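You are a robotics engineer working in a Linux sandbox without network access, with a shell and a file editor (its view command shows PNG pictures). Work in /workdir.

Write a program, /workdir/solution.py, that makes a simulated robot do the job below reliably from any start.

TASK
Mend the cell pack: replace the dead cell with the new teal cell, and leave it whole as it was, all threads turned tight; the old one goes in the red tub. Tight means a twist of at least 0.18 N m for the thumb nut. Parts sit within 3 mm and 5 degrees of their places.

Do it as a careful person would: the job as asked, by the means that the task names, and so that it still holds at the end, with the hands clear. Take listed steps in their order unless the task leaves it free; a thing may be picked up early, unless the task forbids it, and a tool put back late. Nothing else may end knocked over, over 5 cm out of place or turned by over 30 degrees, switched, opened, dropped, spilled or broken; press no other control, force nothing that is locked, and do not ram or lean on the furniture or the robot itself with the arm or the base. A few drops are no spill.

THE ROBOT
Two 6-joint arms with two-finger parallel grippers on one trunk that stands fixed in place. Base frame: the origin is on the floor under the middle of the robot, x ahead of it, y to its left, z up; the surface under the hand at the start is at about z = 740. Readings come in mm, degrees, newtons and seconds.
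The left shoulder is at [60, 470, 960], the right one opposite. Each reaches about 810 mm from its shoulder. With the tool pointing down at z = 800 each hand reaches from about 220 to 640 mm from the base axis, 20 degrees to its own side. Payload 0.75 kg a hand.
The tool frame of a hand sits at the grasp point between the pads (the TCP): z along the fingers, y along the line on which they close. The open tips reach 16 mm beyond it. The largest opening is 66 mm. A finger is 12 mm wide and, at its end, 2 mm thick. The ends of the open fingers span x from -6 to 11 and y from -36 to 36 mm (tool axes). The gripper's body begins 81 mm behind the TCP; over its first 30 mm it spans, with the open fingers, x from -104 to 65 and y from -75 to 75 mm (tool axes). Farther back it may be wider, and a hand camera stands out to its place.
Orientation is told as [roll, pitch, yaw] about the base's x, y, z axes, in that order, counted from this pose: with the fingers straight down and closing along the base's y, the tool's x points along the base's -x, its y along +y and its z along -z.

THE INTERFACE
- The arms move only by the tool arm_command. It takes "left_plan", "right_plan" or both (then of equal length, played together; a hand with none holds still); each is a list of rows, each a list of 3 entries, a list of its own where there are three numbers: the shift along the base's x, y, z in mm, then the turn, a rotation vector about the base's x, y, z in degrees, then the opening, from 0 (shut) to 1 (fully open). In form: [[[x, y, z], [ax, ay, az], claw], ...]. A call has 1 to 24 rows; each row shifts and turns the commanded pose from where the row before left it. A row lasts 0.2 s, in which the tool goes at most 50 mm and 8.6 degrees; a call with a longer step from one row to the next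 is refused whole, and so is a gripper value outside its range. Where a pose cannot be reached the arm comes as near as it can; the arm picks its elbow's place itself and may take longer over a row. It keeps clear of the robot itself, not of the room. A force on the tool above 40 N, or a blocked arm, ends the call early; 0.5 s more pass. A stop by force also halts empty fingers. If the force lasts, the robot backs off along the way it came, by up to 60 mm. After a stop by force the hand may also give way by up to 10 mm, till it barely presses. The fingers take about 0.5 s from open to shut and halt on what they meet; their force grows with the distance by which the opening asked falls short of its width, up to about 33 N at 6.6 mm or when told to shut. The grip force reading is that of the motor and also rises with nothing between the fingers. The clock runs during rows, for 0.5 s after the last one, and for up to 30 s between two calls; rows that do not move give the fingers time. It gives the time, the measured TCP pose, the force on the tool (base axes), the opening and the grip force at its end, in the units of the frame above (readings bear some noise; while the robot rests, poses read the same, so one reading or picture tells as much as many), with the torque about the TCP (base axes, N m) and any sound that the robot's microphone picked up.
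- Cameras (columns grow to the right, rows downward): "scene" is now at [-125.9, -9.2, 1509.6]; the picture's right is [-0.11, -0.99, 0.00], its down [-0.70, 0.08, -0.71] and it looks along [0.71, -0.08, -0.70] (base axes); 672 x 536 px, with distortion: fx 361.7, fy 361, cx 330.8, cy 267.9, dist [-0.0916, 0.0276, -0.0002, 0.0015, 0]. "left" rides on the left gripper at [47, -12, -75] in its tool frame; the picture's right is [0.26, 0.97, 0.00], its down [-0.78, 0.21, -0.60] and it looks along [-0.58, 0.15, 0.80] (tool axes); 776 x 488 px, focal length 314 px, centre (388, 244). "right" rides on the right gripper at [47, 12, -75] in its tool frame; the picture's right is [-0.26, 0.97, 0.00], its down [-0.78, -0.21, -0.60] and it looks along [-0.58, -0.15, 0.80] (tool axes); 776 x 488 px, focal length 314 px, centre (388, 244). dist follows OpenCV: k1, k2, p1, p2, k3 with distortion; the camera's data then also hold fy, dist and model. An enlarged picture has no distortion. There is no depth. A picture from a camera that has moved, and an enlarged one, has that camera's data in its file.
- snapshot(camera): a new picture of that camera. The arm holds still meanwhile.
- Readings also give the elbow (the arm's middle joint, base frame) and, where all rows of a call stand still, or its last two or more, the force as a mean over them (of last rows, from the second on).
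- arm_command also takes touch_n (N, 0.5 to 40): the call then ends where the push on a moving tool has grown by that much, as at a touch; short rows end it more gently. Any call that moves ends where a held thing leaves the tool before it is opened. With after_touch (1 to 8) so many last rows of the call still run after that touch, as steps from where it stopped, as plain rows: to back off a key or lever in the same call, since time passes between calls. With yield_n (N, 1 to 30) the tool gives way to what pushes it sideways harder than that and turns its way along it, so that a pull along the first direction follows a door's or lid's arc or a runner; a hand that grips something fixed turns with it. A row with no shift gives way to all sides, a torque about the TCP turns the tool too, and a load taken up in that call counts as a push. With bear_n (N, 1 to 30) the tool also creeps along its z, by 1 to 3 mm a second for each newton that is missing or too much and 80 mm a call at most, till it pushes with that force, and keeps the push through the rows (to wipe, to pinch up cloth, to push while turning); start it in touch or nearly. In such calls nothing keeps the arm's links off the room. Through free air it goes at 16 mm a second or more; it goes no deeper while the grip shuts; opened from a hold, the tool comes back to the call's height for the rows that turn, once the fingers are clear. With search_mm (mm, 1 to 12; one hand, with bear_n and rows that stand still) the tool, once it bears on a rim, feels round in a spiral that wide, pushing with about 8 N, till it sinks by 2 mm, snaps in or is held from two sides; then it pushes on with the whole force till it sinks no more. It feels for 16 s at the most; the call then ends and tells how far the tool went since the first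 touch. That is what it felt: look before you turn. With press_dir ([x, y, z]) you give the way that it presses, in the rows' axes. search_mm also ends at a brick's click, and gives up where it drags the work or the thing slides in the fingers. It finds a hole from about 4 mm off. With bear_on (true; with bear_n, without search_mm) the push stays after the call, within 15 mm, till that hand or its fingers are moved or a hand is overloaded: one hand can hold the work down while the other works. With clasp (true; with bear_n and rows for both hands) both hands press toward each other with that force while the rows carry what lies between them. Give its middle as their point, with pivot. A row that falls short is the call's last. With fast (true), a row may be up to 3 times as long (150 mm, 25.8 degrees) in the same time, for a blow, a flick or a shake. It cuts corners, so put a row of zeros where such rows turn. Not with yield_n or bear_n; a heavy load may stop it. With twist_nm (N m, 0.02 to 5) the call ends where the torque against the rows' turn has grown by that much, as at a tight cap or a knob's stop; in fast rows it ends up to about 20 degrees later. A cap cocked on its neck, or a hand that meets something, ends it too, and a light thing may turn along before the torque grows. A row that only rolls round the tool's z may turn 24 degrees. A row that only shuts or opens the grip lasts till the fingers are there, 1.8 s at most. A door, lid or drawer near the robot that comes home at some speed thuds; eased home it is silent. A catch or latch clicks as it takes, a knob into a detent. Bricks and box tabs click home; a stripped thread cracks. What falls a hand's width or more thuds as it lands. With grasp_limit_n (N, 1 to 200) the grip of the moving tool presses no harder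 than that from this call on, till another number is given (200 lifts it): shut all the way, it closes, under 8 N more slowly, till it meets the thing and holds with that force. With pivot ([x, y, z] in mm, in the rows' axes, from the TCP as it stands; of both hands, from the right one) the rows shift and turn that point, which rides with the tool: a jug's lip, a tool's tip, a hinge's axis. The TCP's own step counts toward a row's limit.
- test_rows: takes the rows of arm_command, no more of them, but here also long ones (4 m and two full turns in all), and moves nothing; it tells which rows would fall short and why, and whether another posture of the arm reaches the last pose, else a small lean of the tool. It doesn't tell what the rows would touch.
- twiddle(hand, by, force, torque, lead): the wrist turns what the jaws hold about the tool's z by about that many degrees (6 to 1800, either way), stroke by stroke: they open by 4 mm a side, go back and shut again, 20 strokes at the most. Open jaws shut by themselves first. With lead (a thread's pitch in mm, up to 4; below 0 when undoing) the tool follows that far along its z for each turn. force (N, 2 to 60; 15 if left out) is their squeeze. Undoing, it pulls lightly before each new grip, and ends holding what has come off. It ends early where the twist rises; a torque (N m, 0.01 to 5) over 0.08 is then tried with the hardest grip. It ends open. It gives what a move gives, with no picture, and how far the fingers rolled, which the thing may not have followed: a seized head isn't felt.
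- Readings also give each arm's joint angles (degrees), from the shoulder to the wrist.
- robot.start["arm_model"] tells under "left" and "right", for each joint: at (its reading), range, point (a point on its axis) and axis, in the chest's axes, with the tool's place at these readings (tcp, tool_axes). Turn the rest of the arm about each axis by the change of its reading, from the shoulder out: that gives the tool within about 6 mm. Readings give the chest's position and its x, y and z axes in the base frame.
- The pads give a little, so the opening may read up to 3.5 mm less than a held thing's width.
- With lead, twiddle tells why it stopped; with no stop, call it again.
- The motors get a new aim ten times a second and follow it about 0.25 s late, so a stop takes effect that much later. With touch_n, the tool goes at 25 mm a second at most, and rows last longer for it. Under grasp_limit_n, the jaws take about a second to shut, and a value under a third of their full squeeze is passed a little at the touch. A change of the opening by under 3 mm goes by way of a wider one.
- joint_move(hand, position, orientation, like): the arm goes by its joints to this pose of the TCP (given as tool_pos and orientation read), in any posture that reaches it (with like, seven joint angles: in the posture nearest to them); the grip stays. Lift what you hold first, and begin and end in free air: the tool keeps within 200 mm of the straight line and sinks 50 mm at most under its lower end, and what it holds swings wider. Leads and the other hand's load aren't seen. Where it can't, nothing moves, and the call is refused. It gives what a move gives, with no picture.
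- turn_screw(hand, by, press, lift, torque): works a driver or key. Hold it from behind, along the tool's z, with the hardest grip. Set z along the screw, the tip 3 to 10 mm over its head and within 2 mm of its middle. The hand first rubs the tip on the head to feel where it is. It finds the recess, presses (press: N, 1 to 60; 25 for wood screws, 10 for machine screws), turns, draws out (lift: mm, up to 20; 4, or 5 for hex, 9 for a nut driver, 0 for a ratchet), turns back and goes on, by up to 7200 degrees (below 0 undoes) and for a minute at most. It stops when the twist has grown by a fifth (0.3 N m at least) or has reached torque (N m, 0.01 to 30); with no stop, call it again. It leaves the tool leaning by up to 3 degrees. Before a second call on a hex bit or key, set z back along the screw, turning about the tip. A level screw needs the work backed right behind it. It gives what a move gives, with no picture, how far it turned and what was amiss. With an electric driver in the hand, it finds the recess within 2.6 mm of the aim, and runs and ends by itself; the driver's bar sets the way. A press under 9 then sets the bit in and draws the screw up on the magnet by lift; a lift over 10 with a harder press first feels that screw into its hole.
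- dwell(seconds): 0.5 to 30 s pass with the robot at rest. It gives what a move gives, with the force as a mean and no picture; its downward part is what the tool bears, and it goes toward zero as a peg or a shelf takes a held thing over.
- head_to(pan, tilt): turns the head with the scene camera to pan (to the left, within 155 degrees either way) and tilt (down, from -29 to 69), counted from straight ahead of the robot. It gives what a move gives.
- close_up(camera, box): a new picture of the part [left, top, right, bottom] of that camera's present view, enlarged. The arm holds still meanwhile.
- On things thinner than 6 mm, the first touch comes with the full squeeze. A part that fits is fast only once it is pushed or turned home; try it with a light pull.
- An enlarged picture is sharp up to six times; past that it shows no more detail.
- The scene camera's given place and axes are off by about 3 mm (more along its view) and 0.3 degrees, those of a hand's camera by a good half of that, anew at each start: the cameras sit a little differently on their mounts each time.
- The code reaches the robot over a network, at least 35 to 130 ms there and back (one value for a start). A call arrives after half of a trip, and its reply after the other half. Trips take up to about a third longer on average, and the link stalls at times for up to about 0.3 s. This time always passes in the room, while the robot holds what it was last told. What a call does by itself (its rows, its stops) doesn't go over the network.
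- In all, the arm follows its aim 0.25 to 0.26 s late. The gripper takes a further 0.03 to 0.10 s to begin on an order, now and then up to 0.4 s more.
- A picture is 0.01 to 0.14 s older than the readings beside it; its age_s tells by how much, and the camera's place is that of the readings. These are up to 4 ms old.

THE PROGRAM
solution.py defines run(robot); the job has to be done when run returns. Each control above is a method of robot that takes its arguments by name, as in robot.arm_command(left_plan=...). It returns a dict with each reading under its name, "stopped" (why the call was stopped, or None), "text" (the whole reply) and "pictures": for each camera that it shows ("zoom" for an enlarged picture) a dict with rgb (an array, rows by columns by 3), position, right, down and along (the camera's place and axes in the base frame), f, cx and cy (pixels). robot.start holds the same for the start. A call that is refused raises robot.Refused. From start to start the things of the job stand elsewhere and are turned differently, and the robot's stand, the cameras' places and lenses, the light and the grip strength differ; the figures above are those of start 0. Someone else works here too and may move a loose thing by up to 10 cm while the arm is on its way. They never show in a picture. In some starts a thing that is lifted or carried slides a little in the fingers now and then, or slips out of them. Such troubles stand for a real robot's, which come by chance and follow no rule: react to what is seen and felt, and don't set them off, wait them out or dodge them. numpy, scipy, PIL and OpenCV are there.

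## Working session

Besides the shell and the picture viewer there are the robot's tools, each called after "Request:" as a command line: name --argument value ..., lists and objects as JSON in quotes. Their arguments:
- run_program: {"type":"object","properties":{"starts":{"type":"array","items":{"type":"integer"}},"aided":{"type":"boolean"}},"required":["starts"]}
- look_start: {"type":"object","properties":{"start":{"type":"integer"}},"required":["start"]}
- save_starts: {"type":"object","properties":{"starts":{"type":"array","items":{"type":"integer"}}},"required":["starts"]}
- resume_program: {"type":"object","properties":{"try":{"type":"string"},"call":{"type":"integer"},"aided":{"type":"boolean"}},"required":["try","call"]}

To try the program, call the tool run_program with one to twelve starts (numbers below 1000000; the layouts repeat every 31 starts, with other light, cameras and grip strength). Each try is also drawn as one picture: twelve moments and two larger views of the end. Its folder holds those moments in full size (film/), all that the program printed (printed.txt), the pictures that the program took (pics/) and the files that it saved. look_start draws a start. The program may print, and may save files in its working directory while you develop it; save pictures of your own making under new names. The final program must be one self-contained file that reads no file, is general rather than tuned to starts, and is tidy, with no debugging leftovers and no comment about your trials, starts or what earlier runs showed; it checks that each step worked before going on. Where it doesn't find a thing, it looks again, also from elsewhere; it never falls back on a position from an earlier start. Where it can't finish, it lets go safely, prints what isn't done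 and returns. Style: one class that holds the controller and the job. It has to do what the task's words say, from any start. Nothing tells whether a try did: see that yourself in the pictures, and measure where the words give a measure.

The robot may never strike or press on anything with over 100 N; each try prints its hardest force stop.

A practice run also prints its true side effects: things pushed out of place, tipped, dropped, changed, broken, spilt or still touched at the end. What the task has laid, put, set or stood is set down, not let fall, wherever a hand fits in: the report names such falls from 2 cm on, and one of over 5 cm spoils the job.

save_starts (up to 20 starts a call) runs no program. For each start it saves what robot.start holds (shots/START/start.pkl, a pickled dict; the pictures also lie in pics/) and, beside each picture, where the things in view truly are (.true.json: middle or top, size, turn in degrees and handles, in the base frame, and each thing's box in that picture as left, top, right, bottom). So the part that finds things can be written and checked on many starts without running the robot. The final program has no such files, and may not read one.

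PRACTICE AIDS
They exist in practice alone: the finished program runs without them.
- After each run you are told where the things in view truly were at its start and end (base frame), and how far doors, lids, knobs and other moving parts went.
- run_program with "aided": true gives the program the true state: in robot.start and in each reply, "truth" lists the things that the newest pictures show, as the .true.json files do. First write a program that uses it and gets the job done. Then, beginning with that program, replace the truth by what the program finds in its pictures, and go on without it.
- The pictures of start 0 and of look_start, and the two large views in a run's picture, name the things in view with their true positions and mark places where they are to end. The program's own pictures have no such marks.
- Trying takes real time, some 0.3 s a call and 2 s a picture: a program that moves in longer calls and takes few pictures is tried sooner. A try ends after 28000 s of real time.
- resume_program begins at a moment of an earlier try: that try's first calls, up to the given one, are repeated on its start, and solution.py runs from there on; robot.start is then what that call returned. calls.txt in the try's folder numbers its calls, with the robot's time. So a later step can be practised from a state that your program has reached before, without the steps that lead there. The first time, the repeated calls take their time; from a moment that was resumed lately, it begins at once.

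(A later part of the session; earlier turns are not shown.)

```bash
cd /workdir && cat src/c_vision.py src/d_state.py
```

```text
# ---------------------------------------------------------------- outlines in pictures

def pixels(view, points):
    """Where points, given in the camera's frame, lie in its picture."""
    return view.centre + view.f * points[..., :2] / np.maximum(points[..., 2:], 1)


def sight_lines(view, spots):
    return np.c_[(spots - view.centre) / view.f, np.ones(len(spots))]


def sample(image, spots):
    grid = spots.reshape(len(spots), -1, 2).astype(np.float32)
    values = cv2.remap(image, grid, None, cv2.INTER_LINEAR, borderMode=cv2.BORDER_REPLICATE)
    return values.reshape(spots.shape[:-1] + image.shape[2:])


def in_sight(view, points):
    """Which points lie within the picture and not behind the fingers."""
    spots = pixels(view, points)
    seen = (points[:, 2] > 20) & (spots > 3).all(1) & (spots < np.array(view.hidden.shape[::-1]) - 4).all(1)
    seen[seen] = view.hidden[spots[seen, 1].astype(int), spots[seen, 0].astype(int)] == 0
    return seen


def cast(bodies, rays):
    """How far along each ray from the camera the first of the bodies lies, and its colour."""
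    depth = np.full(len(rays), np.inf)
    colour = np.tile(np.array(COLOUR["table"], float), (len(rays), 1))
    for frame, solids in bodies:
        eye, ways = inv(frame)[:3, 3], rays @ frame[:3, :3]
        ways = np.where(np.abs(ways) < 1e-9, 1e-9, ways)
        low, high = solids[:, 1:4] - eye, solids[:, 4:7] - eye
        a, b = low.min(0) / ways, high.max(0) / ways
        close = np.flatnonzero(np.minimum(a, b).max(1) <= np.maximum(a, b).min(1))
        ways, near, far = ways[close], -np.inf, np.inf
        for axis in range(3):
            a, b = low[:, axis] / ways[:, axis, None], high[:, axis] / ways[:, axis, None]
            near, far = np.maximum(near, np.minimum(a, b)), np.minimum(far, np.maximum(a, b))
        middle, radius = (low + high)[:, :2] / 2, (high - low)[:, 0] / 2
        flat = (ways[:, :2] ** 2).sum(1, keepdims=True)
        along = ways[:, :2] @ middle.T / flat
        square = along ** 2 - ((middle ** 2).sum(1) - radius ** 2) / flat
        half, is_round = np.sqrt(np.maximum(square, 0)), solids[:, 0] > 0
        near = np.where(is_round, np.where(square > 0, np.maximum(near, along - half), np.inf), near)
        far = np.where(is_round, np.minimum(far, along + half), far)
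        hits = np.where((near <= far) & (near > 0), near, np.inf)
        first = hits.min(1) < depth[close]
        depth[close[first]] = hits.min(1)[first]
        colour[close[first]] = solids[hits.argmin(1)[first], 7:]
    return depth, colour


def solid_edges(solid, eye, step):
    """Points along a solid's edges and contours, as fractions of its size, with their directions."""
    size = solid[4:7] - solid[1:4]
    levels = (0, 1) if size[2] > 0.3 else (1,)

    def spaced(length):
        count = int(length / step + 0.5)
        return (np.arange(count) + 0.5) / max(count, 1)

    def line(axis, corner):
        direction = np.eye(3)[axis]
        along = spaced(size[axis])[:, None]
        return np.array(corner) + along * direction, 0 * along + direction

    if not solid[0]:
        return ([line(0, (0, side, z)) for side in (0, 1) for z in levels]
                + [line(1, (side, 0, z)) for side in (0, 1) for z in levels]
                + [line(2, (x, y, 0)) for x in (0, 1) for y in (0, 1)])
    angle = spaced(max(np.pi * size[0], 8 * step)) * 2 * np.pi
    cos, sin = np.cos(angle), np.sin(angle)
    edges = [(np.stack([0.5 + cos / 2, 0.5 + sin / 2, 0 * cos + z], 1), np.stack([-sin, cos, 0 * cos], 1))
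             for z in levels]
    toward = eye[:2] - (solid[1:3] + solid[4:6]) / 2
    if norm(toward) > size[0] / 2:
        for side in (-1, 1):
            angle = np.arctan2(toward[1], toward[0]) + side * np.arccos(size[0] / 2 / norm(toward))
            edges.append(line(2, (0.5 + np.cos(angle) / 2, 0.5 + np.sin(angle) / 2, 0)))
    return edges


def across(view, frame, points, directions):
    """Unit normals, in the picture, of edges through these points."""
    run = pixels(view, apply(frame, points + 0.1 * directions)) - pixels(view, apply(frame, points))
    return run[:, ::-1] * (-1, 1) / (norm(run, axis=1, keepdims=True) + 1e-12)


def colour_key(before, after):
    """Weights under which the step from one colour to the other reads 1; hue counts most."""
    change = np.log(after + 40.0) - np.log(before + 40.0)
    key = change - 0.75 * change.mean(1, keepdims=True)
    return key / np.maximum((key * change).sum(1, keepdims=True), 0.01)


def outline(view, frame, own, others, spacing):
    """The colour edges that should show of a part that lies at `frame` before the camera.

    `own` lists its bodies, as (pose in the part, solids); `others` those that may hide or back it.
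    """
    points, directions = [], []
    for place, solids in own:
        eye = inv(frame @ place)[:3, 3]
        for solid in solids:
            low, high = solid[1:4], solid[4:7]
            step = spacing * max(norm((low + high) / 2 - eye), 40) / view.f
            shares, runs = map(np.concatenate, zip(*solid_edges(solid, eye, step)))
            points.append(apply(place, low + shares * (high - low)))
            directions.append(runs @ place[:3, :3].T)
    points, directions = np.concatenate(points), np.concatenate(directions)
    bodies = [(frame @ place, solids) for place, solids in own] + others
    ahead = apply(frame, points)
    seen = in_sight(view, ahead)
    seen[seen] = (1 - cast(bodies, ahead[seen])[0]) * norm(ahead[seen], axis=1) < 0.4
    points, spots = points[seen], pixels(view, ahead[seen])
    normals = across(view, frame, points, directions[seen])
    a, b, c, d = (cast(bodies, sight_lines(view, spots + side * normals))[1] for side in (-2.5, -0.5, 0.5, 2.5))
    plain = (a == b).all(1) & (c == d).all(1) & (b != c).any(1) & b.any(1) & c.any(1)
    return SimpleNamespace(points=points[plain], normals=normals[plain], keys=colour_key(b[plain], c[plain]))


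def find_edges(view, frame, marks, reach):
    """For each mark of an outline, the matching edge within so many pixels, and whether there is one."""
    spots, normals = pixels(view, apply(frame, marks.points)), marks.normals
    steps = np.arange(-reach - 1.5, reach + 1.6, 0.5)
    probe = spots[:, None] + steps[:, None] * normals[:, None]
    beside = (normals[:, ::-1] * (-1, 1))[:, None]
    colours = sum(sample(view.smooth, probe + side * beside) for side in (-1.5, 0, 1.5)) / 3
    profile = (np.log(colours + 40) * marks.keys[:, None]).sum(2)
    slope, steps = profile[:, 4:] - profile[:, :-4], steps[2:-2]
    inner = slope[:, 1:-1]
    peaks = (inner >= slope[:, :-2]) & (inner > slope[:, 2:]) & (inner > 0.12)
    merit = peaks * np.minimum(inner, 0.5) * np.exp(-(steps[1:-1] / reach) ** 2)
    rows, best = np.arange(len(spots)), merit.argmax(1) + 1
    # The logarithm shifts an edge toward its dark side, so the plain colours place it.
    profile = (colours * (marks.keys / (colours[rows, best + 2] + 40))[:, None]).sum(2)
    slope = profile[:, 4:] - profile[:, :-4]
    for _ in range(2):
        here = slope[rows, best]
        best = np.clip(best + (slope[rows, best + 1] > here) - (slope[rows, best - 1] > here), 1, len(steps) - 2)
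    a, b, c = slope[rows, best - 1], slope[rows, best], slope[rows, best + 1]
    offset = steps[best] + 0.5 * np.clip(0.5 * (a - c) / np.minimum(a - 2 * b + c, -1e-6), -0.5, 0.5)
    return spots + offset[:, None] * normals, merit.max(1) > 0


def pixel_rates(view, frame, points, normals):
    """How fast each point crosses its edge in the picture as the part shifts and turns."""
    ahead = apply(frame, points)
    depth = ahead[:, 2:]
    rate = view.f * np.c_[normals / depth, -(normals * ahead[:, :2]).sum(1, keepdims=True) / depth ** 2]
    rate = rate @ frame[:3, :3]
    return np.c_[rate, np.radians(np.cross(points, rate))]


def rough_fit(view, frame, marks, doubt, blur, random):
    """Search at random, from blurred to sharp, for the pose whose outline fits best."""
    root = np.linalg.cholesky(doubt)
    tries, scale, count = np.zeros((1, 6)), 1.0, 2500
    logs = np.log(view.smooth + 40)
    while True:
        image = cv2.GaussianBlur(logs, (0, 0), blur)
        tries = np.r_[tries, random.choice(tries, count) + scale * random.normal(size=(count, 6)) @ root.T]
        turns = Rotation.from_rotvec(tries[:, 3:], degrees=True).as_matrix()
        spots = pixels(view, apply(frame, marks.points @ turns.transpose(0, 2, 1) + tries[:, None, :3]))
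        step = sample(image, spots + blur * marks.normals) - sample(image, spots - blur * marks.normals)
        merit = np.clip((step * marks.keys).sum(2), -0.1, 0.4).mean(1)
        tries = tries[np.argsort(-merit)[:10]]
        if blur < 1.8:
            return frame @ nudge(tries[0])
        blur, scale, count = blur * 0.6, scale * 0.4, 700


def fine_fit(view, frame, trace, expected, doubt):
    """Draw an outline onto the edges near it. `trace` gives the outline for a pose."""
    prior = inv(doubt)
    for reach in (6, 4, 2.5):
        marks = trace(frame, 5)
        if len(marks.points) < 12:
            return None
        edges, found = find_edges(view, frame, marks, reach)
        points, normals, edges = marks.points[found], marks.normals[found], edges[found]
        for _ in range(5):
            miss = ((pixels(view, apply(frame, points)) - edges) * normals).sum(1)
            rates = pixel_rates(view, frame, points, normals)
            weights = 0.25 / (1 + (miss / (reach / 3)) ** 2) ** 2
            knowledge = rates.T @ (rates * weights[:, None])
            pull = rates.T @ (weights * miss) + prior @ own_gap(frame, expected)
            frame = frame @ nudge(-np.linalg.solve(knowledge + prior, pull))
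    matched = int((np.abs(miss) < 1.2).sum())
    return SimpleNamespace(frame=frame, knowledge=knowledge, matched=matched, share=matched / len(found))


def fit(view, expected, doubt, trace):
    """The best fit of an outline near the expected pose, or None if too little of it shows."""
    marks = trace(expected, 8)
    if len(marks.points) < 8:
        return None
    rates = pixel_rates(view, expected, marks.points, marks.normals)
    unsure = np.sqrt(np.mean(((rates @ doubt) * rates).sum(1)))
    random = np.random.default_rng(0)
    some = random.permutation(len(marks.points))[:200]
    marks = SimpleNamespace(points=marks.points[some], normals=marks.normals[some], keys=marks.keys[some])
    best = fine_fit(view, expected, trace, expected, doubt) if unsure < 5 else None
    for _ in range(4 if unsure > 5 else 2):
        if best and best.share > 0.85:
            break
        start = rough_fit(view, expected, marks, doubt, np.clip(unsure / 3, 2, 8), random)
        other = fine_fit(view, start, trace, expected, doubt)
        if other and (not best or other.matched * other.share > best.matched * best.share):
            best = other
    return best


class Mender:
    """The controller and the job."""

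    def __init__(self, robot):
        self.robot = robot
        self.reading = robot.start
        self.state, self.doubt, self.slots = np.zeros(0), np.zeros((0, 0)), {}
        self.things = {}
        self.arms = {}
        self.forget("scene", [4, 4, 6, 0.35, 0.35, 0.35])
        for hand in HANDS:
            self.add_arm(hand)

    # ------------------------------------------------------------ what is known

    def forget(self, key, spread):
        """Make a part of the filter's state unknown to within this spread, adding it if it is new."""
        if key not in self.slots:
            self.slots[key] = np.arange(len(spread)) + len(self.state)
            self.state = np.pad(self.state, (0, len(spread)))
            self.doubt = np.pad(self.doubt, (0, len(spread)))
        slot = self.slots[key]
        self.state[slot] = self.doubt[slot] = self.doubt[:, slot] = 0
        self.loosen(key, spread)

    def loosen(self, key, spread):
        self.doubt[self.slots[key], self.slots[key]] += np.square(spread)

    def add_arm(self, hand):
        start = self.robot.start
        model = start["arm_model"][hand]
        chest = pose(start["chest position"])
        chest[:3, :3] = np.array(start["chest axes"]).T
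        tool = pose(model["tcp"])
        tool[:3, :3] = Rotation.from_matrix(np.array(model["tool_axes"]).T).as_matrix()
        axes = np.array(model["axis"])[JOINTS] @ chest[:3, :3].T
        zero = np.array(model["at"])[JOINTS]
        self.arms[hand] = arm = SimpleNamespace(
            axes=axes / norm(axes, axis=1, keepdims=True), points=apply(chest, np.array(model["point"])[JOINTS]),
            limits=np.array(model["range"])[JOINTS], zero=zero, tool=chest @ tool,
            angles=zero, aim=zero, sent=raised(tool_at(start[hand + "_tool_pos"], 0), 10), offset=np.zeros(6), claw=1.0,
            mount=inv(self.read_tool(hand)) @ self.camera_pose(start["pictures"][hand]))
        self.forget((hand, "joints"), [2, 1.5, 2, 4, 3, 3])
        self.forget((hand, "sag"), [0.5, 0.5, 0.3, 0.3])
        self.forget((hand, "stand"), [1, 1, 1.5, 0.2, 0.2, 0.01])
        self.forget((hand, "mount"), [2, 2, 2, 0.2, 0.2, 0.2])
        self.forget((hand, "drift"), DRIFT)
        # The joints' errors turn the hand by degrees, but shift it by millimetres only.
        rates = self.rates(lambda: self.where(hand))[:3]
        shared = self.doubt @ rates.T
        self.doubt -= shared @ inv(rates @ shared + 36 * np.eye(3)) @ shared.T

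    def read_tool(self, hand):
        tool = pose(self.reading[hand + "_tool_pos"])
        tool[:3, :3] = Rotation.from_euler("xyz", self.reading[hand + "_orientation"], degrees=True).as_matrix()
        return tool @ pose(turn=(0, 180, 0))

    @staticmethod
    def camera_pose(picture):
        camera = pose(picture["position"])
        axes = np.array([picture["right"], picture["down"], picture["along"]]).T
        camera[:3, :3] = Rotation.from_matrix(axes).as_matrix()
        return camera

    def chain(self, hand, angles):
        """The tool's pose by the robot's own model, and its rates for each joint."""
        arm = self.arms[hand]
        link, axes, points = np.eye(4), [], []
        for axis, point, angle in zip(arm.axes, arm.points, angles - arm.zero):
            axes.append(link[:3, :3] @ axis)
            points.append(apply(link, point))
            joint = pose(turn=axis * angle)
            joint[:3, 3] = point - joint[:3, :3] @ point
            link = link @ joint
        tool, axes = link @ arm.tool, np.array(axes)
        return tool, np.hstack([np.radians(np.cross(axes, tool[:3, 3] - points)), axes]).T

    def true_tool(self, hand, angles):
        """Where the tool truly is at these readings, and its rates for each joint."""
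        errors = {key: self.state[self.slots[hand, key]] for key in ("joints", "sag", "stand", "drift")}
        levers = np.degrees(self.chain(hand, angles)[1][2, 1:5]) / (400, 400, 200, 200)
        tool, rates = self.chain(hand, angles + errors["joints"] + np.r_[0, errors["sag"] * levers, 0])
        shoulder = self.arms[hand].points[1]
        return pose(shoulder) @ nudge(errors["stand"]) @ pose(-shoulder) @ tool @ nudge(errors["drift"]), rates

    def where(self, name):
        """The pose of a hand or a thing."""
        if name is None:
            return np.eye(4)
        if name in HANDS:
            return self.true_tool(name, self.arms[name].angles)[0]
        thing = self.things[name]
        return self.where(thing.on) @ thing.pose @ nudge(self.state[self.slots[name]])

    def note(self, name, on, place, spread, solids=None):
        """Record that a thing is on the table (None), on the pack or in a hand, at a pose relative to it."""
        solids = self.things[name].solids if solids is None else solids
        self.things[name] = SimpleNamespace(on=on, pose=place, solids=solids)
        self.forget(name, spread)

    def hand_over(self, name, to, spread):
        self.note(name, to, inv(self.where(to)) @ self.where(name), spread)

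    def rates(self, measure):
        """How a pose changes, in its own axes, with each number of the state."""
        back, rates = inv(measure()), np.zeros((6, len(self.state)))
        for i in range(len(self.state)):
            self.state[i] += 1e-3
            change = back @ measure()
            self.state[i] -= 1e-3
            rates[:3, i] = change[:3, 3] * 1e3
            rates[3:, i] = np.degrees([change[2, 1], change[0, 2], change[1, 0]]) * 1e3
        return rates

    # ------------------------------------------------------------ looking

    def look(self, camera, box=None):
        """A picture, made ready for fitting."""
        if box is None:
            picture = self.robot.snapshot(camera=camera)["pictures"][camera]
        else:
            picture = self.robot.close_up(camera=camera, box=[int(side) for side in box])["pictures"]["zoom"]
        return self.make_view(camera, picture)

    def make_view(self, camera, picture):
        rgb = np.asarray(picture["rgb"], np.float32)
        view = SimpleNamespace(camera=camera, given=self.camera_pose(picture), f=picture["f"],
                               centre=np.array([picture["cx"], picture["cy"]]) - 0.5,
                               smooth=cv2.GaussianBlur(rgb, (0, 0), 0.8), hidden=np.zeros(rgb.shape[:2], np.uint8))
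        if "dist" in picture:
            lens = np.array([[view.f, 0, view.centre[0]], [0, picture["fy"], view.centre[1]], [0, 0, 1]])
            ideal = np.array([[view.f, 0, view.centre[0]], [0, view.f, view.centre[1]], [0, 0, 1]])
            view.smooth = cv2.undistort(view.smooth, lens, np.array(picture["dist"], float), None, ideal)
        if camera in HANDS:
            tool = inv(self.eye(view)) @ self.where(camera)
            for hull in FINGER_HULLS:
                for corners in self.on_fingers(camera, hull):
                    spots = pixels(view, apply(tool, corners)).astype(np.int32)
                    cv2.fillConvexPoly(view.hidden, cv2.convexHull(spots), 1)
            view.hidden = cv2.dilate(view.hidden, np.ones((11, 11), np.uint8))
        return view

    def on_fingers(self, hand, points):
        half = self.reading[hand + "_opening"] / 2
        return [(points + (0, half, 0)) * (1, side, 1) for side in (-1, 1)]

    def eye(self, view):
        """The true pose of the camera that has just taken this view."""
        if view.camera == "scene":
            return view.given @ nudge(self.state[self.slots["scene"]])
        hand = view.camera
        return self.where(hand) @ nudge(self.state[self.slots[hand, "mount"]]) @ self.arms[hand].mount

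    def learn(self, view, name, trace, least):
        """Fit an outline and, if at least this share of it matches, take the result into the state."""
        def measure():
            return inv(self.eye(view)) @ self.where(name)

        rates = self.rates(measure)
        shared = self.doubt @ rates.T
        floor = np.diag(np.square(FIT_FLOOR))
        doubt = rates @ shared + floor
        result = fit(view, measure(), doubt, trace)
        if result is None or result.share < least:
            return False
        gain, kept = shared @ inv(doubt), floor @ inv(doubt) @ own_gap(result.frame, measure())
        for _ in range(3):
            self.state += shared @ np.linalg.solve(doubt - 0.99 * floor, own_gap(result.frame, measure()) - kept)
        self.doubt -= gain @ (doubt - inv(inv(doubt) + result.knowledge)) @ gain.T
        self.doubt = (self.doubt + self.doubt.T) / 2
        return True

    def tracer(self, view, name):
        """A function that gives the outline of a thing, with all that is on it, for a pose and spacing."""
        back, eye = inv(self.where(name)), inv(self.eye(view))
        own, others = [], []
        for other, thing in self.things.items():
            if name in (other, thing.on):
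                own.append((back @ self.where(other), thing.solids))
            else:
                others.append((eye @ self.where(other), thing.solids))
        return lambda frame, spacing: outline(view, frame, own, others, spacing)

    def see(self, view, name, least=0.6):
        """Whether the thing shows near where it is expected; what is known of it is brought up to date."""
        return self.learn(view, name, self.tracer(view, name), least)

    def see_fingers(self, view):
        """Learn from the fingers' outlines how the camera sits on the hand."""
        lines = np.concatenate(self.on_fingers(view.camera, FINGER_LINES))
        insides = np.repeat(self.on_fingers(view.camera, np.array([PAD, 3, 0])), 20 * len(FINGER_LINES), 0)
        points = np.concatenate([np.linspace(a, b, 20) for a, b in lines])
        directions = np.repeat(lines[:, 1] - lines[:, 0], 20, 0)
        keys = colour_key(np.array([COLOUR["black"]]), np.array([COLOUR["steel"]])).repeat(len(points), 0)

        def trace(frame, _):
            normals = across(view, frame, points, directions)
            outward = pixels(view, apply(frame, points)) - pixels(view, apply(frame, insides))
            return SimpleNamespace(points=points, normals=normals * np.sign((normals * outward).sum(1))[:, None], keys=keys)

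        return self.learn(view, view.camera, trace, 0.7)
```

```bash
cd /workdir && cat src/e_move.py src/x_dev.py build.sh off.py lg mont.py t11.py; cat exp0.py
```

```text
    # ------------------------------------------------------------ moving

    def take(self, reading):
        """Take in the readings that a call gave back."""
        self.reading = reading
        for hand, arm in self.arms.items():
            angles = np.array(reading[hand + "_joint angles"])[JOINTS]
            tool, rates = self.chain(hand, angles)
            # The tool's pose is read more finely than the joints are.
            angles = angles + np.linalg.solve(rates.T @ rates + np.eye(6), rates.T @ gap(self.read_tool(hand), tool))
            keep = np.exp(-norm(angles - arm.angles) / 40)
            slot = self.slots[hand, "drift"]
            self.state[slot] *= keep
            self.doubt[slot] *= keep
            self.doubt[:, slot] *= keep
            self.loosen((hand, "drift"), DRIFT * np.sqrt(1 - keep ** 2))
            arm.angles = angles
        return reading

    def solve(self, hand, goal, angles=None):
        """The joint readings that put the tool truly at the goal, or None if it is out of reach."""
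        arm = self.arms[hand]
        angles = arm.angles if angles is None else angles
        for _ in range(30):
            tool, rates = self.true_tool(hand, angles)
            miss = gap(goal, tool)
            if norm(miss) < 0.02:
                within = (angles > arm.limits[:, 0] + 3).all() and (angles < arm.limits[:, 1] - 3).all()
                return angles if within else None
            step = np.linalg.solve(rates.T @ rates + 1e-3 * np.eye(6), rates.T @ miss)
            angles = angles + step * min(1, 25 / np.abs(step).max())
        return None

    def command(self, hand, aims, **options):
        """Send the motors' aims, one row each; a step too long for a row is divided."""
        arm = self.arms[hand]
        longest = 3 if options.get("fast") else 1
        ends = [arm.aim]
        for aim in aims:
            step = gap(self.chain(hand, aim)[0], self.chain(hand, ends[-1])[0])
            parts = int(max(norm(step[:3]) / 45, norm(step[3:]) / 8, abs(aim[5] - ends[-1][5]) / 8) / longest) + 1
            ends += list(np.linspace(ends[-1], aim, parts + 1)[1:])
        for first in range(1, len(ends), 24):
            rows = []
            for arm.aim in ends[first:first + 24]:
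                step = gap(self.chain(hand, arm.aim)[0], arm.sent)
                shift, turn = step[:3].round(1), step[3:].round(2)
                arm.sent[:3, :3] = pose(turn=turn)[:3, :3] @ arm.sent[:3, :3]
                arm.sent[:3, 3] += shift
                rows.append([shift.tolist(), turn.tolist(), float(arm.claw)])
            self.take(self.robot.arm_command(**{hand + "_plan": rows}, **options))
            if self.reading["stopped"]:
                arm.aim = arm.angles + self.trailing(hand, arm.angles)[0]
                arm.sent = self.chain(hand, arm.aim)[0]
                return False
        return True

    def trailing(self, hand, angles):
        """By how much the joints trail their aims: the steady part, and the part that opposes their way."""
        reach = -np.degrees(self.chain(hand, angles)[1][2, 1]) / 400
        shoulder = np.eye(6)[1]
        return self.arms[hand].offset - 1.25 * reach * shoulder, SLACK + 0.85 * reach * shoulder

    def lag(self, hand):
        arm = self.arms[hand]
        return arm.aim - self.trailing(hand, arm.angles)[0] - arm.angles

    def follow(self, hand, path, free=True, **options):
        """Lead the joints along a path, each aim ahead by what friction holds that joint back."""
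        arm = self.arms[hand]
        start = before = arm.angles
        slack = self.trailing(hand, start)[1]
        lead, aims = np.clip(self.lag(hand), -slack, slack), []
        for angles in path:
            steady, slack = self.trailing(hand, angles)
            lead = np.where(np.abs(angles - before) > 0.02, slack * np.sign(angles - before), lead)
            aims.append(angles + steady + lead)
            before = angles
        done = self.command(hand, aims + aims[-1:], **options)
        if done and free:
            lag, slid = self.lag(hand), np.abs(arm.angles - start) > 0.4
            arm.offset = arm.offset + 0.25 * np.clip(lag - lead, -1, 1) * slid
        return done

    def line(self, hand, goal, step):
        """The joints' path for a straight move of the tool, in steps of so many mm."""
        start = self.where(hand)
        way = gap(goal, start)
        path, angles = [], None
        for share in np.linspace(0, 1, int(max(norm(way[:3]) / step, norm(way[3:]) / min(step, 7))) + 2)[1:]:
            between = pose(turn=share * way[3:]) @ start
            between[:3, 3] = start[:3, 3] + share * way[:3]
            angles = self.solve(hand, between, angles)
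            if angles is None:
                raise RuntimeError("the %s hand cannot reach its goal" % hand)
            path.append(angles)
        return path

    def move(self, hand, goal, step=25, **options):
        return self.follow(hand, self.line(hand, goal, step), **options)

    def settle(self, hand, goal, within=0.8, tries=12, beyond=TIP):
        """Edge the tool toward the goal till a point so far beyond the TCP is there; a degree counts as a mm.

        A joint that breaks loose stops a little at random, so only those move that do more good than harm.
        """
        arm = self.arms[hand]
        weights = np.array([1, 1, 0.5, 1, 1, 1.5])
        for left in range(tries, -1, -1):
            tool, rates = self.true_tool(hand, arm.angles)
            miss = gap(goal @ pose((0, 0, beyond)), tool @ pose((0, 0, beyond))) * weights
            if norm(miss) < within * (1.5 - 0.5 * left / tries) or not left:
                return norm(miss) < 1.5 * within
            rates[:3] += np.cross(np.radians(rates[3:].T), beyond * tool[:3, 2]).T
            rates *= weights[:, None]
            steps = [np.linalg.solve((rates * use).T @ (rates * use) + 0.02 * np.eye(6), (rates * use).T @ miss)
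                     for use in itertools.product((1, 0), repeat=6) if any(use)]
            step = min(steps, key=lambda s: np.hypot(norm(miss - rates @ s), norm(rates * SCATTER * (s != 0))))
            steady, slack = self.trailing(hand, arm.angles)
            way = np.sign(step)
            aim = arm.angles + steady + step + way * slack
            run_up = aim - way * (np.abs(step) < 0.4) * (2 * slack + np.abs(step) + 0.6)
            start = arm.angles
            self.command(hand, [run_up] * 2 + [aim] * 2)
            arm.offset = arm.offset + 0.15 * np.clip(start + step - arm.angles, -1, 1) * (way != 0)

    def grip(self, hand, opening, **options):
        """Set the jaws to this opening; gives the opening that they come to."""
        arm = self.arms[hand]
        arm.claw = min(opening / SPAN, 1)
        self.command(hand, [arm.aim] * 2, **options)
        return self.reading[hand + "_opening"]


    def roll(self, hand, opening, to, **options):
        """Set the jaws, then turn the last joint alone to this angle (anticlockwise from above is up)."""
        arm = self.arms[hand]
        arm.claw = opening / SPAN
        return self.command(hand, [arm.aim, np.r_[arm.aim[:5], to + arm.offset[5]]], **options)

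# ======== development hooks
import pickle as _pk, time as _time, os as _os, glob as _glob, traceback as _tb
from PIL import Image as _Im
np.set_printoptions(precision=2, suppress=True, linewidth=200)
class _Count:
    def __init__(s, r, n=0): s._r = r; s.n = n; s.start = r.start; s.Refused = r.Refused; s.truth = None; s.log = []
    def __getattr__(s, k):
        f = getattr(s._r, k)
        def g(**kw):
            s.n += 1
            r = f(**kw)
            if r.get('truth'): s.truth = r['truth']
            extra = [l for l in r['text'].split('\n') if not l.startswith(('t:', 'left_', 'right_', 'chest', 'head pan', 'left joints', 'right joints', 'taken')) and 'times; it has' not in l]
            if extra or r['stopped']: print('  !', s.n, k, r['stopped'], extra)
            return r
        return g
_fit = fit
_cur = {}
def fit(view, expected, doubt, trace):
    t = _time.process_time(); r = _fit(view, expected, doubt, trace); m = _cur['m']
    if r is None: print('  fit', m.robot.n, view.camera, _cur.get('name'), 'None')
    else: print('  fit', m.robot.n, view.camera, _cur.get('name'), r.matched, '%.2f' % r.share, own_gap(r.frame, expected), '%.1fs' % (_time.process_time() - t))
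    T = r.frame if r else expected; mk = trace(T, 4)
    im = np.clip(view.smooth, 0, 255).astype(np.uint8).copy(); sc = 1
    if len(mk.points):
        p = pixels(view, apply(T, mk.points)); e, ok = find_edges(view, T, mk, 2.5); d = norm(e - p, axis=1)
        for a, o, dd in zip(p, ok, d): cv2.circle(im, tuple(np.round(a * 16).astype(int)), 12, (0, 255, 0) if o and dd < 1.2 else (255, 0, 255), -1, cv2.LINE_AA, 4)
    _os.makedirs('fits', exist_ok=True); _Im.fromarray(im).save('fits/%04d_%s.jpg' % (m.robot.n, str(_cur.get('name')).replace(' ', '_')), quality=88)
    return r
class Dev(Mender):
    def learn(self, view, name, trace, least):
        _cur['name'] = name; _cur['m'] = self
        return Mender.learn(self, view, name, trace, least)
    def dump(self):
        d = {k: v for k, v in self.__dict__.items() if k != 'robot'}
        d['reading'] = {k: v for k, v in d['reading'].items() if k != 'pictures'}
        return d
    def make_view(self, camera, picture):
        _os.makedirs('views', exist_ok=True)
        p = dict(picture); p['rgb'] = cv2.imencode('.png', np.asarray(p['rgb']))[1]
        _pk.dump((camera, p, self.dump(), self.robot.truth), open('views/%04d.pkl' % self.robot.n, 'wb'))
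        return Mender.make_view(self, camera, picture)
    def mark(self, tag):
        print('MARK', tag, self.robot.n, 't', self.reading['t']); _pk.dump(self.dump(), open('state_%d.pkl' % self.robot.n, 'wb'))
    def command(self, hand, aims, **o):
        r = Mender.command(self, hand, aims, **o); a = self.arms[hand]
        self.robot.log.append((self.robot.n, hand, _cur.get('mode'), len(aims), a.aim.copy(), a.angles.copy(), a.offset.copy()))
        return r
    def settle(self, hand, goal, *a, **k):
        n = self.robot.n; e = gap(goal, self.where(hand)); _cur['mode'] = 'settle'
        r = Mender.settle(self, hand, goal, *a, **k); _cur['mode'] = None
        print('  settle', n, self.robot.n - n, r, e, gap(goal, self.where(hand))); return r
    def show(self, h, tag=''):
        r = self.reading; T = inv(self.where('pack')) @ self.where(h); a = self.arms[h]
        print(tag, self.robot.n, r['t'], 'in pack', T[:3, 3], 'z', T[:2, 2] * 57.3, 'yaw %.1f' % heading(-T[:3, 0]), 'F', r[h + '_contact_force'], r[h + '_moment'], 'o', r[h + '_opening'], r[h + '_grip_force'], 'lag', self.lag(h))
    def truth(self, *names):
        for t in self.robot.truth or []:
            if t['name'] in names: print('   truth', t['name'], t.get('centre'), t['yaw'], t.get('tilt'), t.get('foot_top_z'))
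    def zoom(self, P, w=112):
        c = self.scene0
        d = np.array(P) - c['position']; x = d @ c['right'] / (d @ c['along']); y = d @ c['down'] / (d @ c['along'])
        r2 = x * x + y * y; k = 1 + c['dist'][0] * r2 + c['dist'][1] * r2 * r2
        u = c['cx'] + c['f'] * x * k; v = c['cy'] + c['f'] * y * k
        return self.look('scene', [u - w / 2, v - w * .4, u + w / 2, v + w * .4])
def aided_init(m):
    b=[t for t in m.robot.start['truth'] if t['name']=='cell pack base'][0]
    m.note('pack',None,yawed(b['yaw'],b['centre'][:2]+[TABLE]),[3,3,.01,.01,.01,1],base_shape())
    tiny=[.01]*6
    for i,x in enumerate(SOCKETS): m.note('cell %d'%i,'pack',pose((x,0,13)),tiny,cell_shape('brown' if i==3 else 'teal'))
    m.note('board','pack',pose((0,0,78)),tiny,board_shape()); m.note('cover','pack',pose((0,0,88)),tiny,cover_shape())
    for i,x in enumerate(POSTS): m.note('nut %d'%i,'pack',pose((x,0,97)),tiny,nut_shape())
    h='left'
    m.move('right',tool_at((290,-330,1070),0))
    m.move(h,tool_at((300,400,1070),0))
    m.see(m.zoom(apply(m.where('pack'),(0,0,50))),'pack')
    for p,y in (((0,-35,175),90),((60,0,160),180),((0,-35,160),90),((-60,0,160),0)):
        m.move(h,m.where('pack')@tool_at(p,y))
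        v=m.look(h); m.see_fingers(v); m.see(v,'pack')
    m.mark('calibrated')
def run(robot):
    import sys; out=sys.stdout; sys.stdout=open('log.txt','w',buffering=1)
    if RESUME:
        m = Dev.__new__(Dev); m.__dict__.update(_pk.load(open(_glob.glob('/workdir/runs/%s/state_%d.pkl' % RESUME)[0], 'rb'))); m.robot = _Count(robot, RESUME[1])
    else:
        m = Dev(_Count(robot)); m.scene0 = {k: v for k, v in robot.start['pictures']['scene'].items() if k != 'rgb'}
    try: experiment(m)
    except Exception as e: _tb.print_exc(file=sys.stdout); print('EXC',repr(e),file=out)
    m.mark('end'); _pk.dump(m.robot.log, open('moves.pkl', 'wb')); print('cpu', _time.process_time())
    sys.stdout.close(); sys.stdout=out
#!/bin/bash
cd /workdir; cat src/[a-w]_*.py src/x_dev.py exp.py > solution.py; python3 -m py_compile solution.py
import pickle,glob,sys,numpy as np
src=''.join(open(f).read() for f in sorted(glob.glob('/workdir/src/[a-w]_*.py')))
exec(src)
np.set_printoptions(precision=2,suppress=True,linewidth=200,sign=' ',floatmode='fixed')
def rundir(n): return glob.glob('/workdir/runs/%03d_start%s'%(n if isinstance(n,tuple) else (n,'*')))[0]
def load(run,call=None):
    fs=glob.glob(rundir(run)+'/state_%s.pkl'%(call or '*'))
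    m=Mender.__new__(Mender); m.__dict__.update(pickle.load(open(max(fs,key=lambda f:int(f.split('_')[-1][:-4])),'rb'))); return m
def loadview(run,call):
    cam,p,d,truth=pickle.load(open(rundir(run)+'/views/%04d.pkl'%call,'rb')); p['rgb']=cv2.imdecode(p['rgb'],1)
    m=Mender.__new__(Mender); m.__dict__.update(d); v=m.make_view(cam,p); v.rgb=p['rgb']; m.tr=truth
    return m,v
from mont import montage
def rectify(m,v,frame,z,xr,yr,k=6):
    X,Y=np.meshgrid(np.arange(xr[0],xr[1],1/k),np.arange(yr[1],yr[0],-1/k))
    p=pixels(v,apply(inv(m.eye(v))@frame,np.stack([X,Y,0*X+z],-1)))
    im=cv2.remap(v.rgb,p.astype(np.float32),None,cv2.INTER_CUBIC)
    for x in range(int(np.ceil(xr[0]/10))*10,int(xr[1]),10):
        u=int((x-xr[0])*k); cv2.line(im,(u,0),(u,8),(255,255,0)); cv2.putText(im,str(x),(u-10,20),0,.35,(255,255,0))
        for y in range(int(np.ceil(yr[0]/10))*10,int(yr[1]),10): cv2.circle(im,(u,int((yr[1]-y)*k)),1,(255,255,0),-1)
    return im
def tune(views,name,shape,p0,free,part=None,iters=4,verbose=True):
    """views: list of (m,v); adjusts shape parameters together with each view's pose"""
    from scipy.optimize import least_squares
    p=dict(p0); part=part or name
    frames=[inv(m.eye(v))@m.where(name) for m,v in views]
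    for it in range(iters):
        S=shape(p); dS=[(shape({**p,k:p[k]+1})-S) for k in free]; A=[];b=[]
        for i,(m,v) in enumerate(views):
            m.things[part].solids=S; tr=m.tracer(v,name); mk=tr(frames[i],3); e,ok=find_edges(v,frames[i],mk,(5,4,3,2.5)[min(it,3)])
            P,N,e=mk.points[ok],mk.normals[ok],e[ok]; miss=((pixels(v,apply(frames[i],P))-e)*N).sum(1); R=pixel_rates(v,frames[i],P,N)
            L=apply(inv(m.where(part))@m.where(name),P); lo,hi=S[:,1:4],S[:,4:7]; sh=(L[:,None]-lo)/np.maximum(hi-lo,1e-6)
            onb=(np.abs(sh)<1e-4)|(np.abs(sh-1)<1e-4); ins=((sh>-1e-4)&(sh<1+1e-4)).all(2); rad=np.abs(norm(sh[...,:2]-.5,axis=2)-.5)<1e-4
            own=ins&np.where(S[:,0]>0,rad,onb.sum(2)>=2); j=own.argmax(1); has=own.any(1); s=sh[np.arange(len(j)),j]
            D=np.stack([((d[j,1:4]*(1-s)+d[j,4:7]*s)*R[:,:3]).sum(1)*has for d in dS],1)
            a=np.zeros((len(P),6*len(views))); a[:,6*i:6*i+6]=R; A.append(np.c_[D,a]); b.append(miss)
            if it==iters-1 and verbose: print('share %.2f'%((np.abs(miss)<1.2).sum()/len(ok)),len(ok),end='; ')
        A=np.vstack(A);b=np.concatenate(b);x=np.zeros(A.shape[1])
        for _ in range(8):
            w=1/(1+((A@x+b)/(1.5 if it<2 else .8))**2)**2; H=A.T@(A*w[:,None])+np.eye(len(x))*.3; x=-np.linalg.solve(H,A.T@(w*b))
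        for k,d in zip(free,x): p[k]+=d
        for i in range(len(views)): frames[i]=frames[i]@nudge(x[len(free)+6*i:][:6])
    print({k:(round(p[k],2),round(float(s),2)) for k,s in zip(free,np.sqrt(np.diag(inv(H))))})
    return p,frames
def overlay(m,v,name,T=None,sc=1):
    T=inv(m.eye(v))@m.where(name) if T is None else T; mk=m.tracer(v,name)(T,4); im=cv2.resize(v.rgb,None,fx=sc,fy=sc,interpolation=cv2.INTER_CUBIC)
    if len(mk.points):
        p=pixels(v,apply(T,mk.points)); e,ok=find_edges(v,T,mk,2.5); d=norm(e-p,axis=1)
        for a,o,dd in zip((p+.5)*sc-.5,ok,d): cv2.circle(im,tuple(np.round(a*16).astype(int)),14,(0,255,0) if o and dd<1.2 else (255,0,255),-1,cv2.LINE_AA,4)
    return im
#!/bin/bash
# lg RUN[_startK] [grep -v patterns]
d=$(ls -d /workdir/runs/$(printf %03d ${1%%_*})_start$([[ $1 == *_* ]] && echo ${1##*_} || echo '*') | head -1)
sed 's/ in pack//; s/  */ /g; s/\[ /[/g; s/ \]/]/g' $d/log.txt | cut -c1-${W:-170}
import sys,pickle,numpy as np,cv2
from PIL import Image
def montage(ims,out,cols=2,scale=1,labels=None):
    ims=[np.array(Image.open(i).convert('RGB')) if isinstance(i,str) else i for i in ims]
    ims=[cv2.resize(i,None,fx=scale,fy=scale,interpolation=cv2.INTER_AREA if scale<1 else cv2.INTER_CUBIC) if scale!=1 else i.copy() for i in ims]
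    h=max(i.shape[0] for i in ims);w=max(i.shape[1] for i in ims)
    W=np.zeros((h*((len(ims)+cols-1)//cols),w*min(cols,len(ims)),3),np.uint8)
    for k,i in enumerate(ims):
        if labels: cv2.putText(i,str(labels[k]),(5,18),0,0.6,(255,255,0),2)
        W[h*(k//cols):h*(k//cols)+i.shape[0],w*(k%cols):w*(k%cols)+i.shape[1]]=i
    Image.fromarray(W).save(out)
if __name__=='__main__':
    import glob,os
    run=glob.glob('runs/%03d_*'%int(sys.argv[1]))[0]; cols=int(sys.argv[2]); sc=float(sys.argv[3])
    fs=[]
    for a in sys.argv[4:]: fs+=sorted(glob.glob(f'{run}/pics/{int(a):03d}_*.png') if a.isdigit() else glob.glob(f'{run}/pics/{a}.png'))
    montage(fs,'/tmp/a.png',cols,sc,[os.path.basename(f) for f in fs])
from off import *
S=[0,1,2,8,13,14,17,18,22,24,29,30]
def views(s): return sorted(int(f[-8:-4]) for f in glob.glob(rundir((19,s))+'/views/*.pkl'))
if __name__=='__main__': montage([loadview((19,s),views(s)[1])[1].rgb[60:480] for s in S],'/tmp/a.png',3,.9,S)
def helpers(m,h):
    def over(g,z=TABLE+150):
        T=m.where(h); m.move(h,raised(T,max(z-T[2,3],1)),12); m.move(h,raised(g,z-g[2,3]))
    def put(name,place):
        g=place@inv(m.where(name))@m.where(h); over(g); m.move(h,raised(g,10),20); m.move(h,raised(g,-2),3,free=False); print('put',gap(m.where(name),place))
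        m.hand_over(name,None,[1,1,.3,.3,.3,1]); m.grip(h,m.reading[h+'_opening']+16); m.move(h,raised(g,30),10); m.see(m.look(h),name)
    return over,put
```

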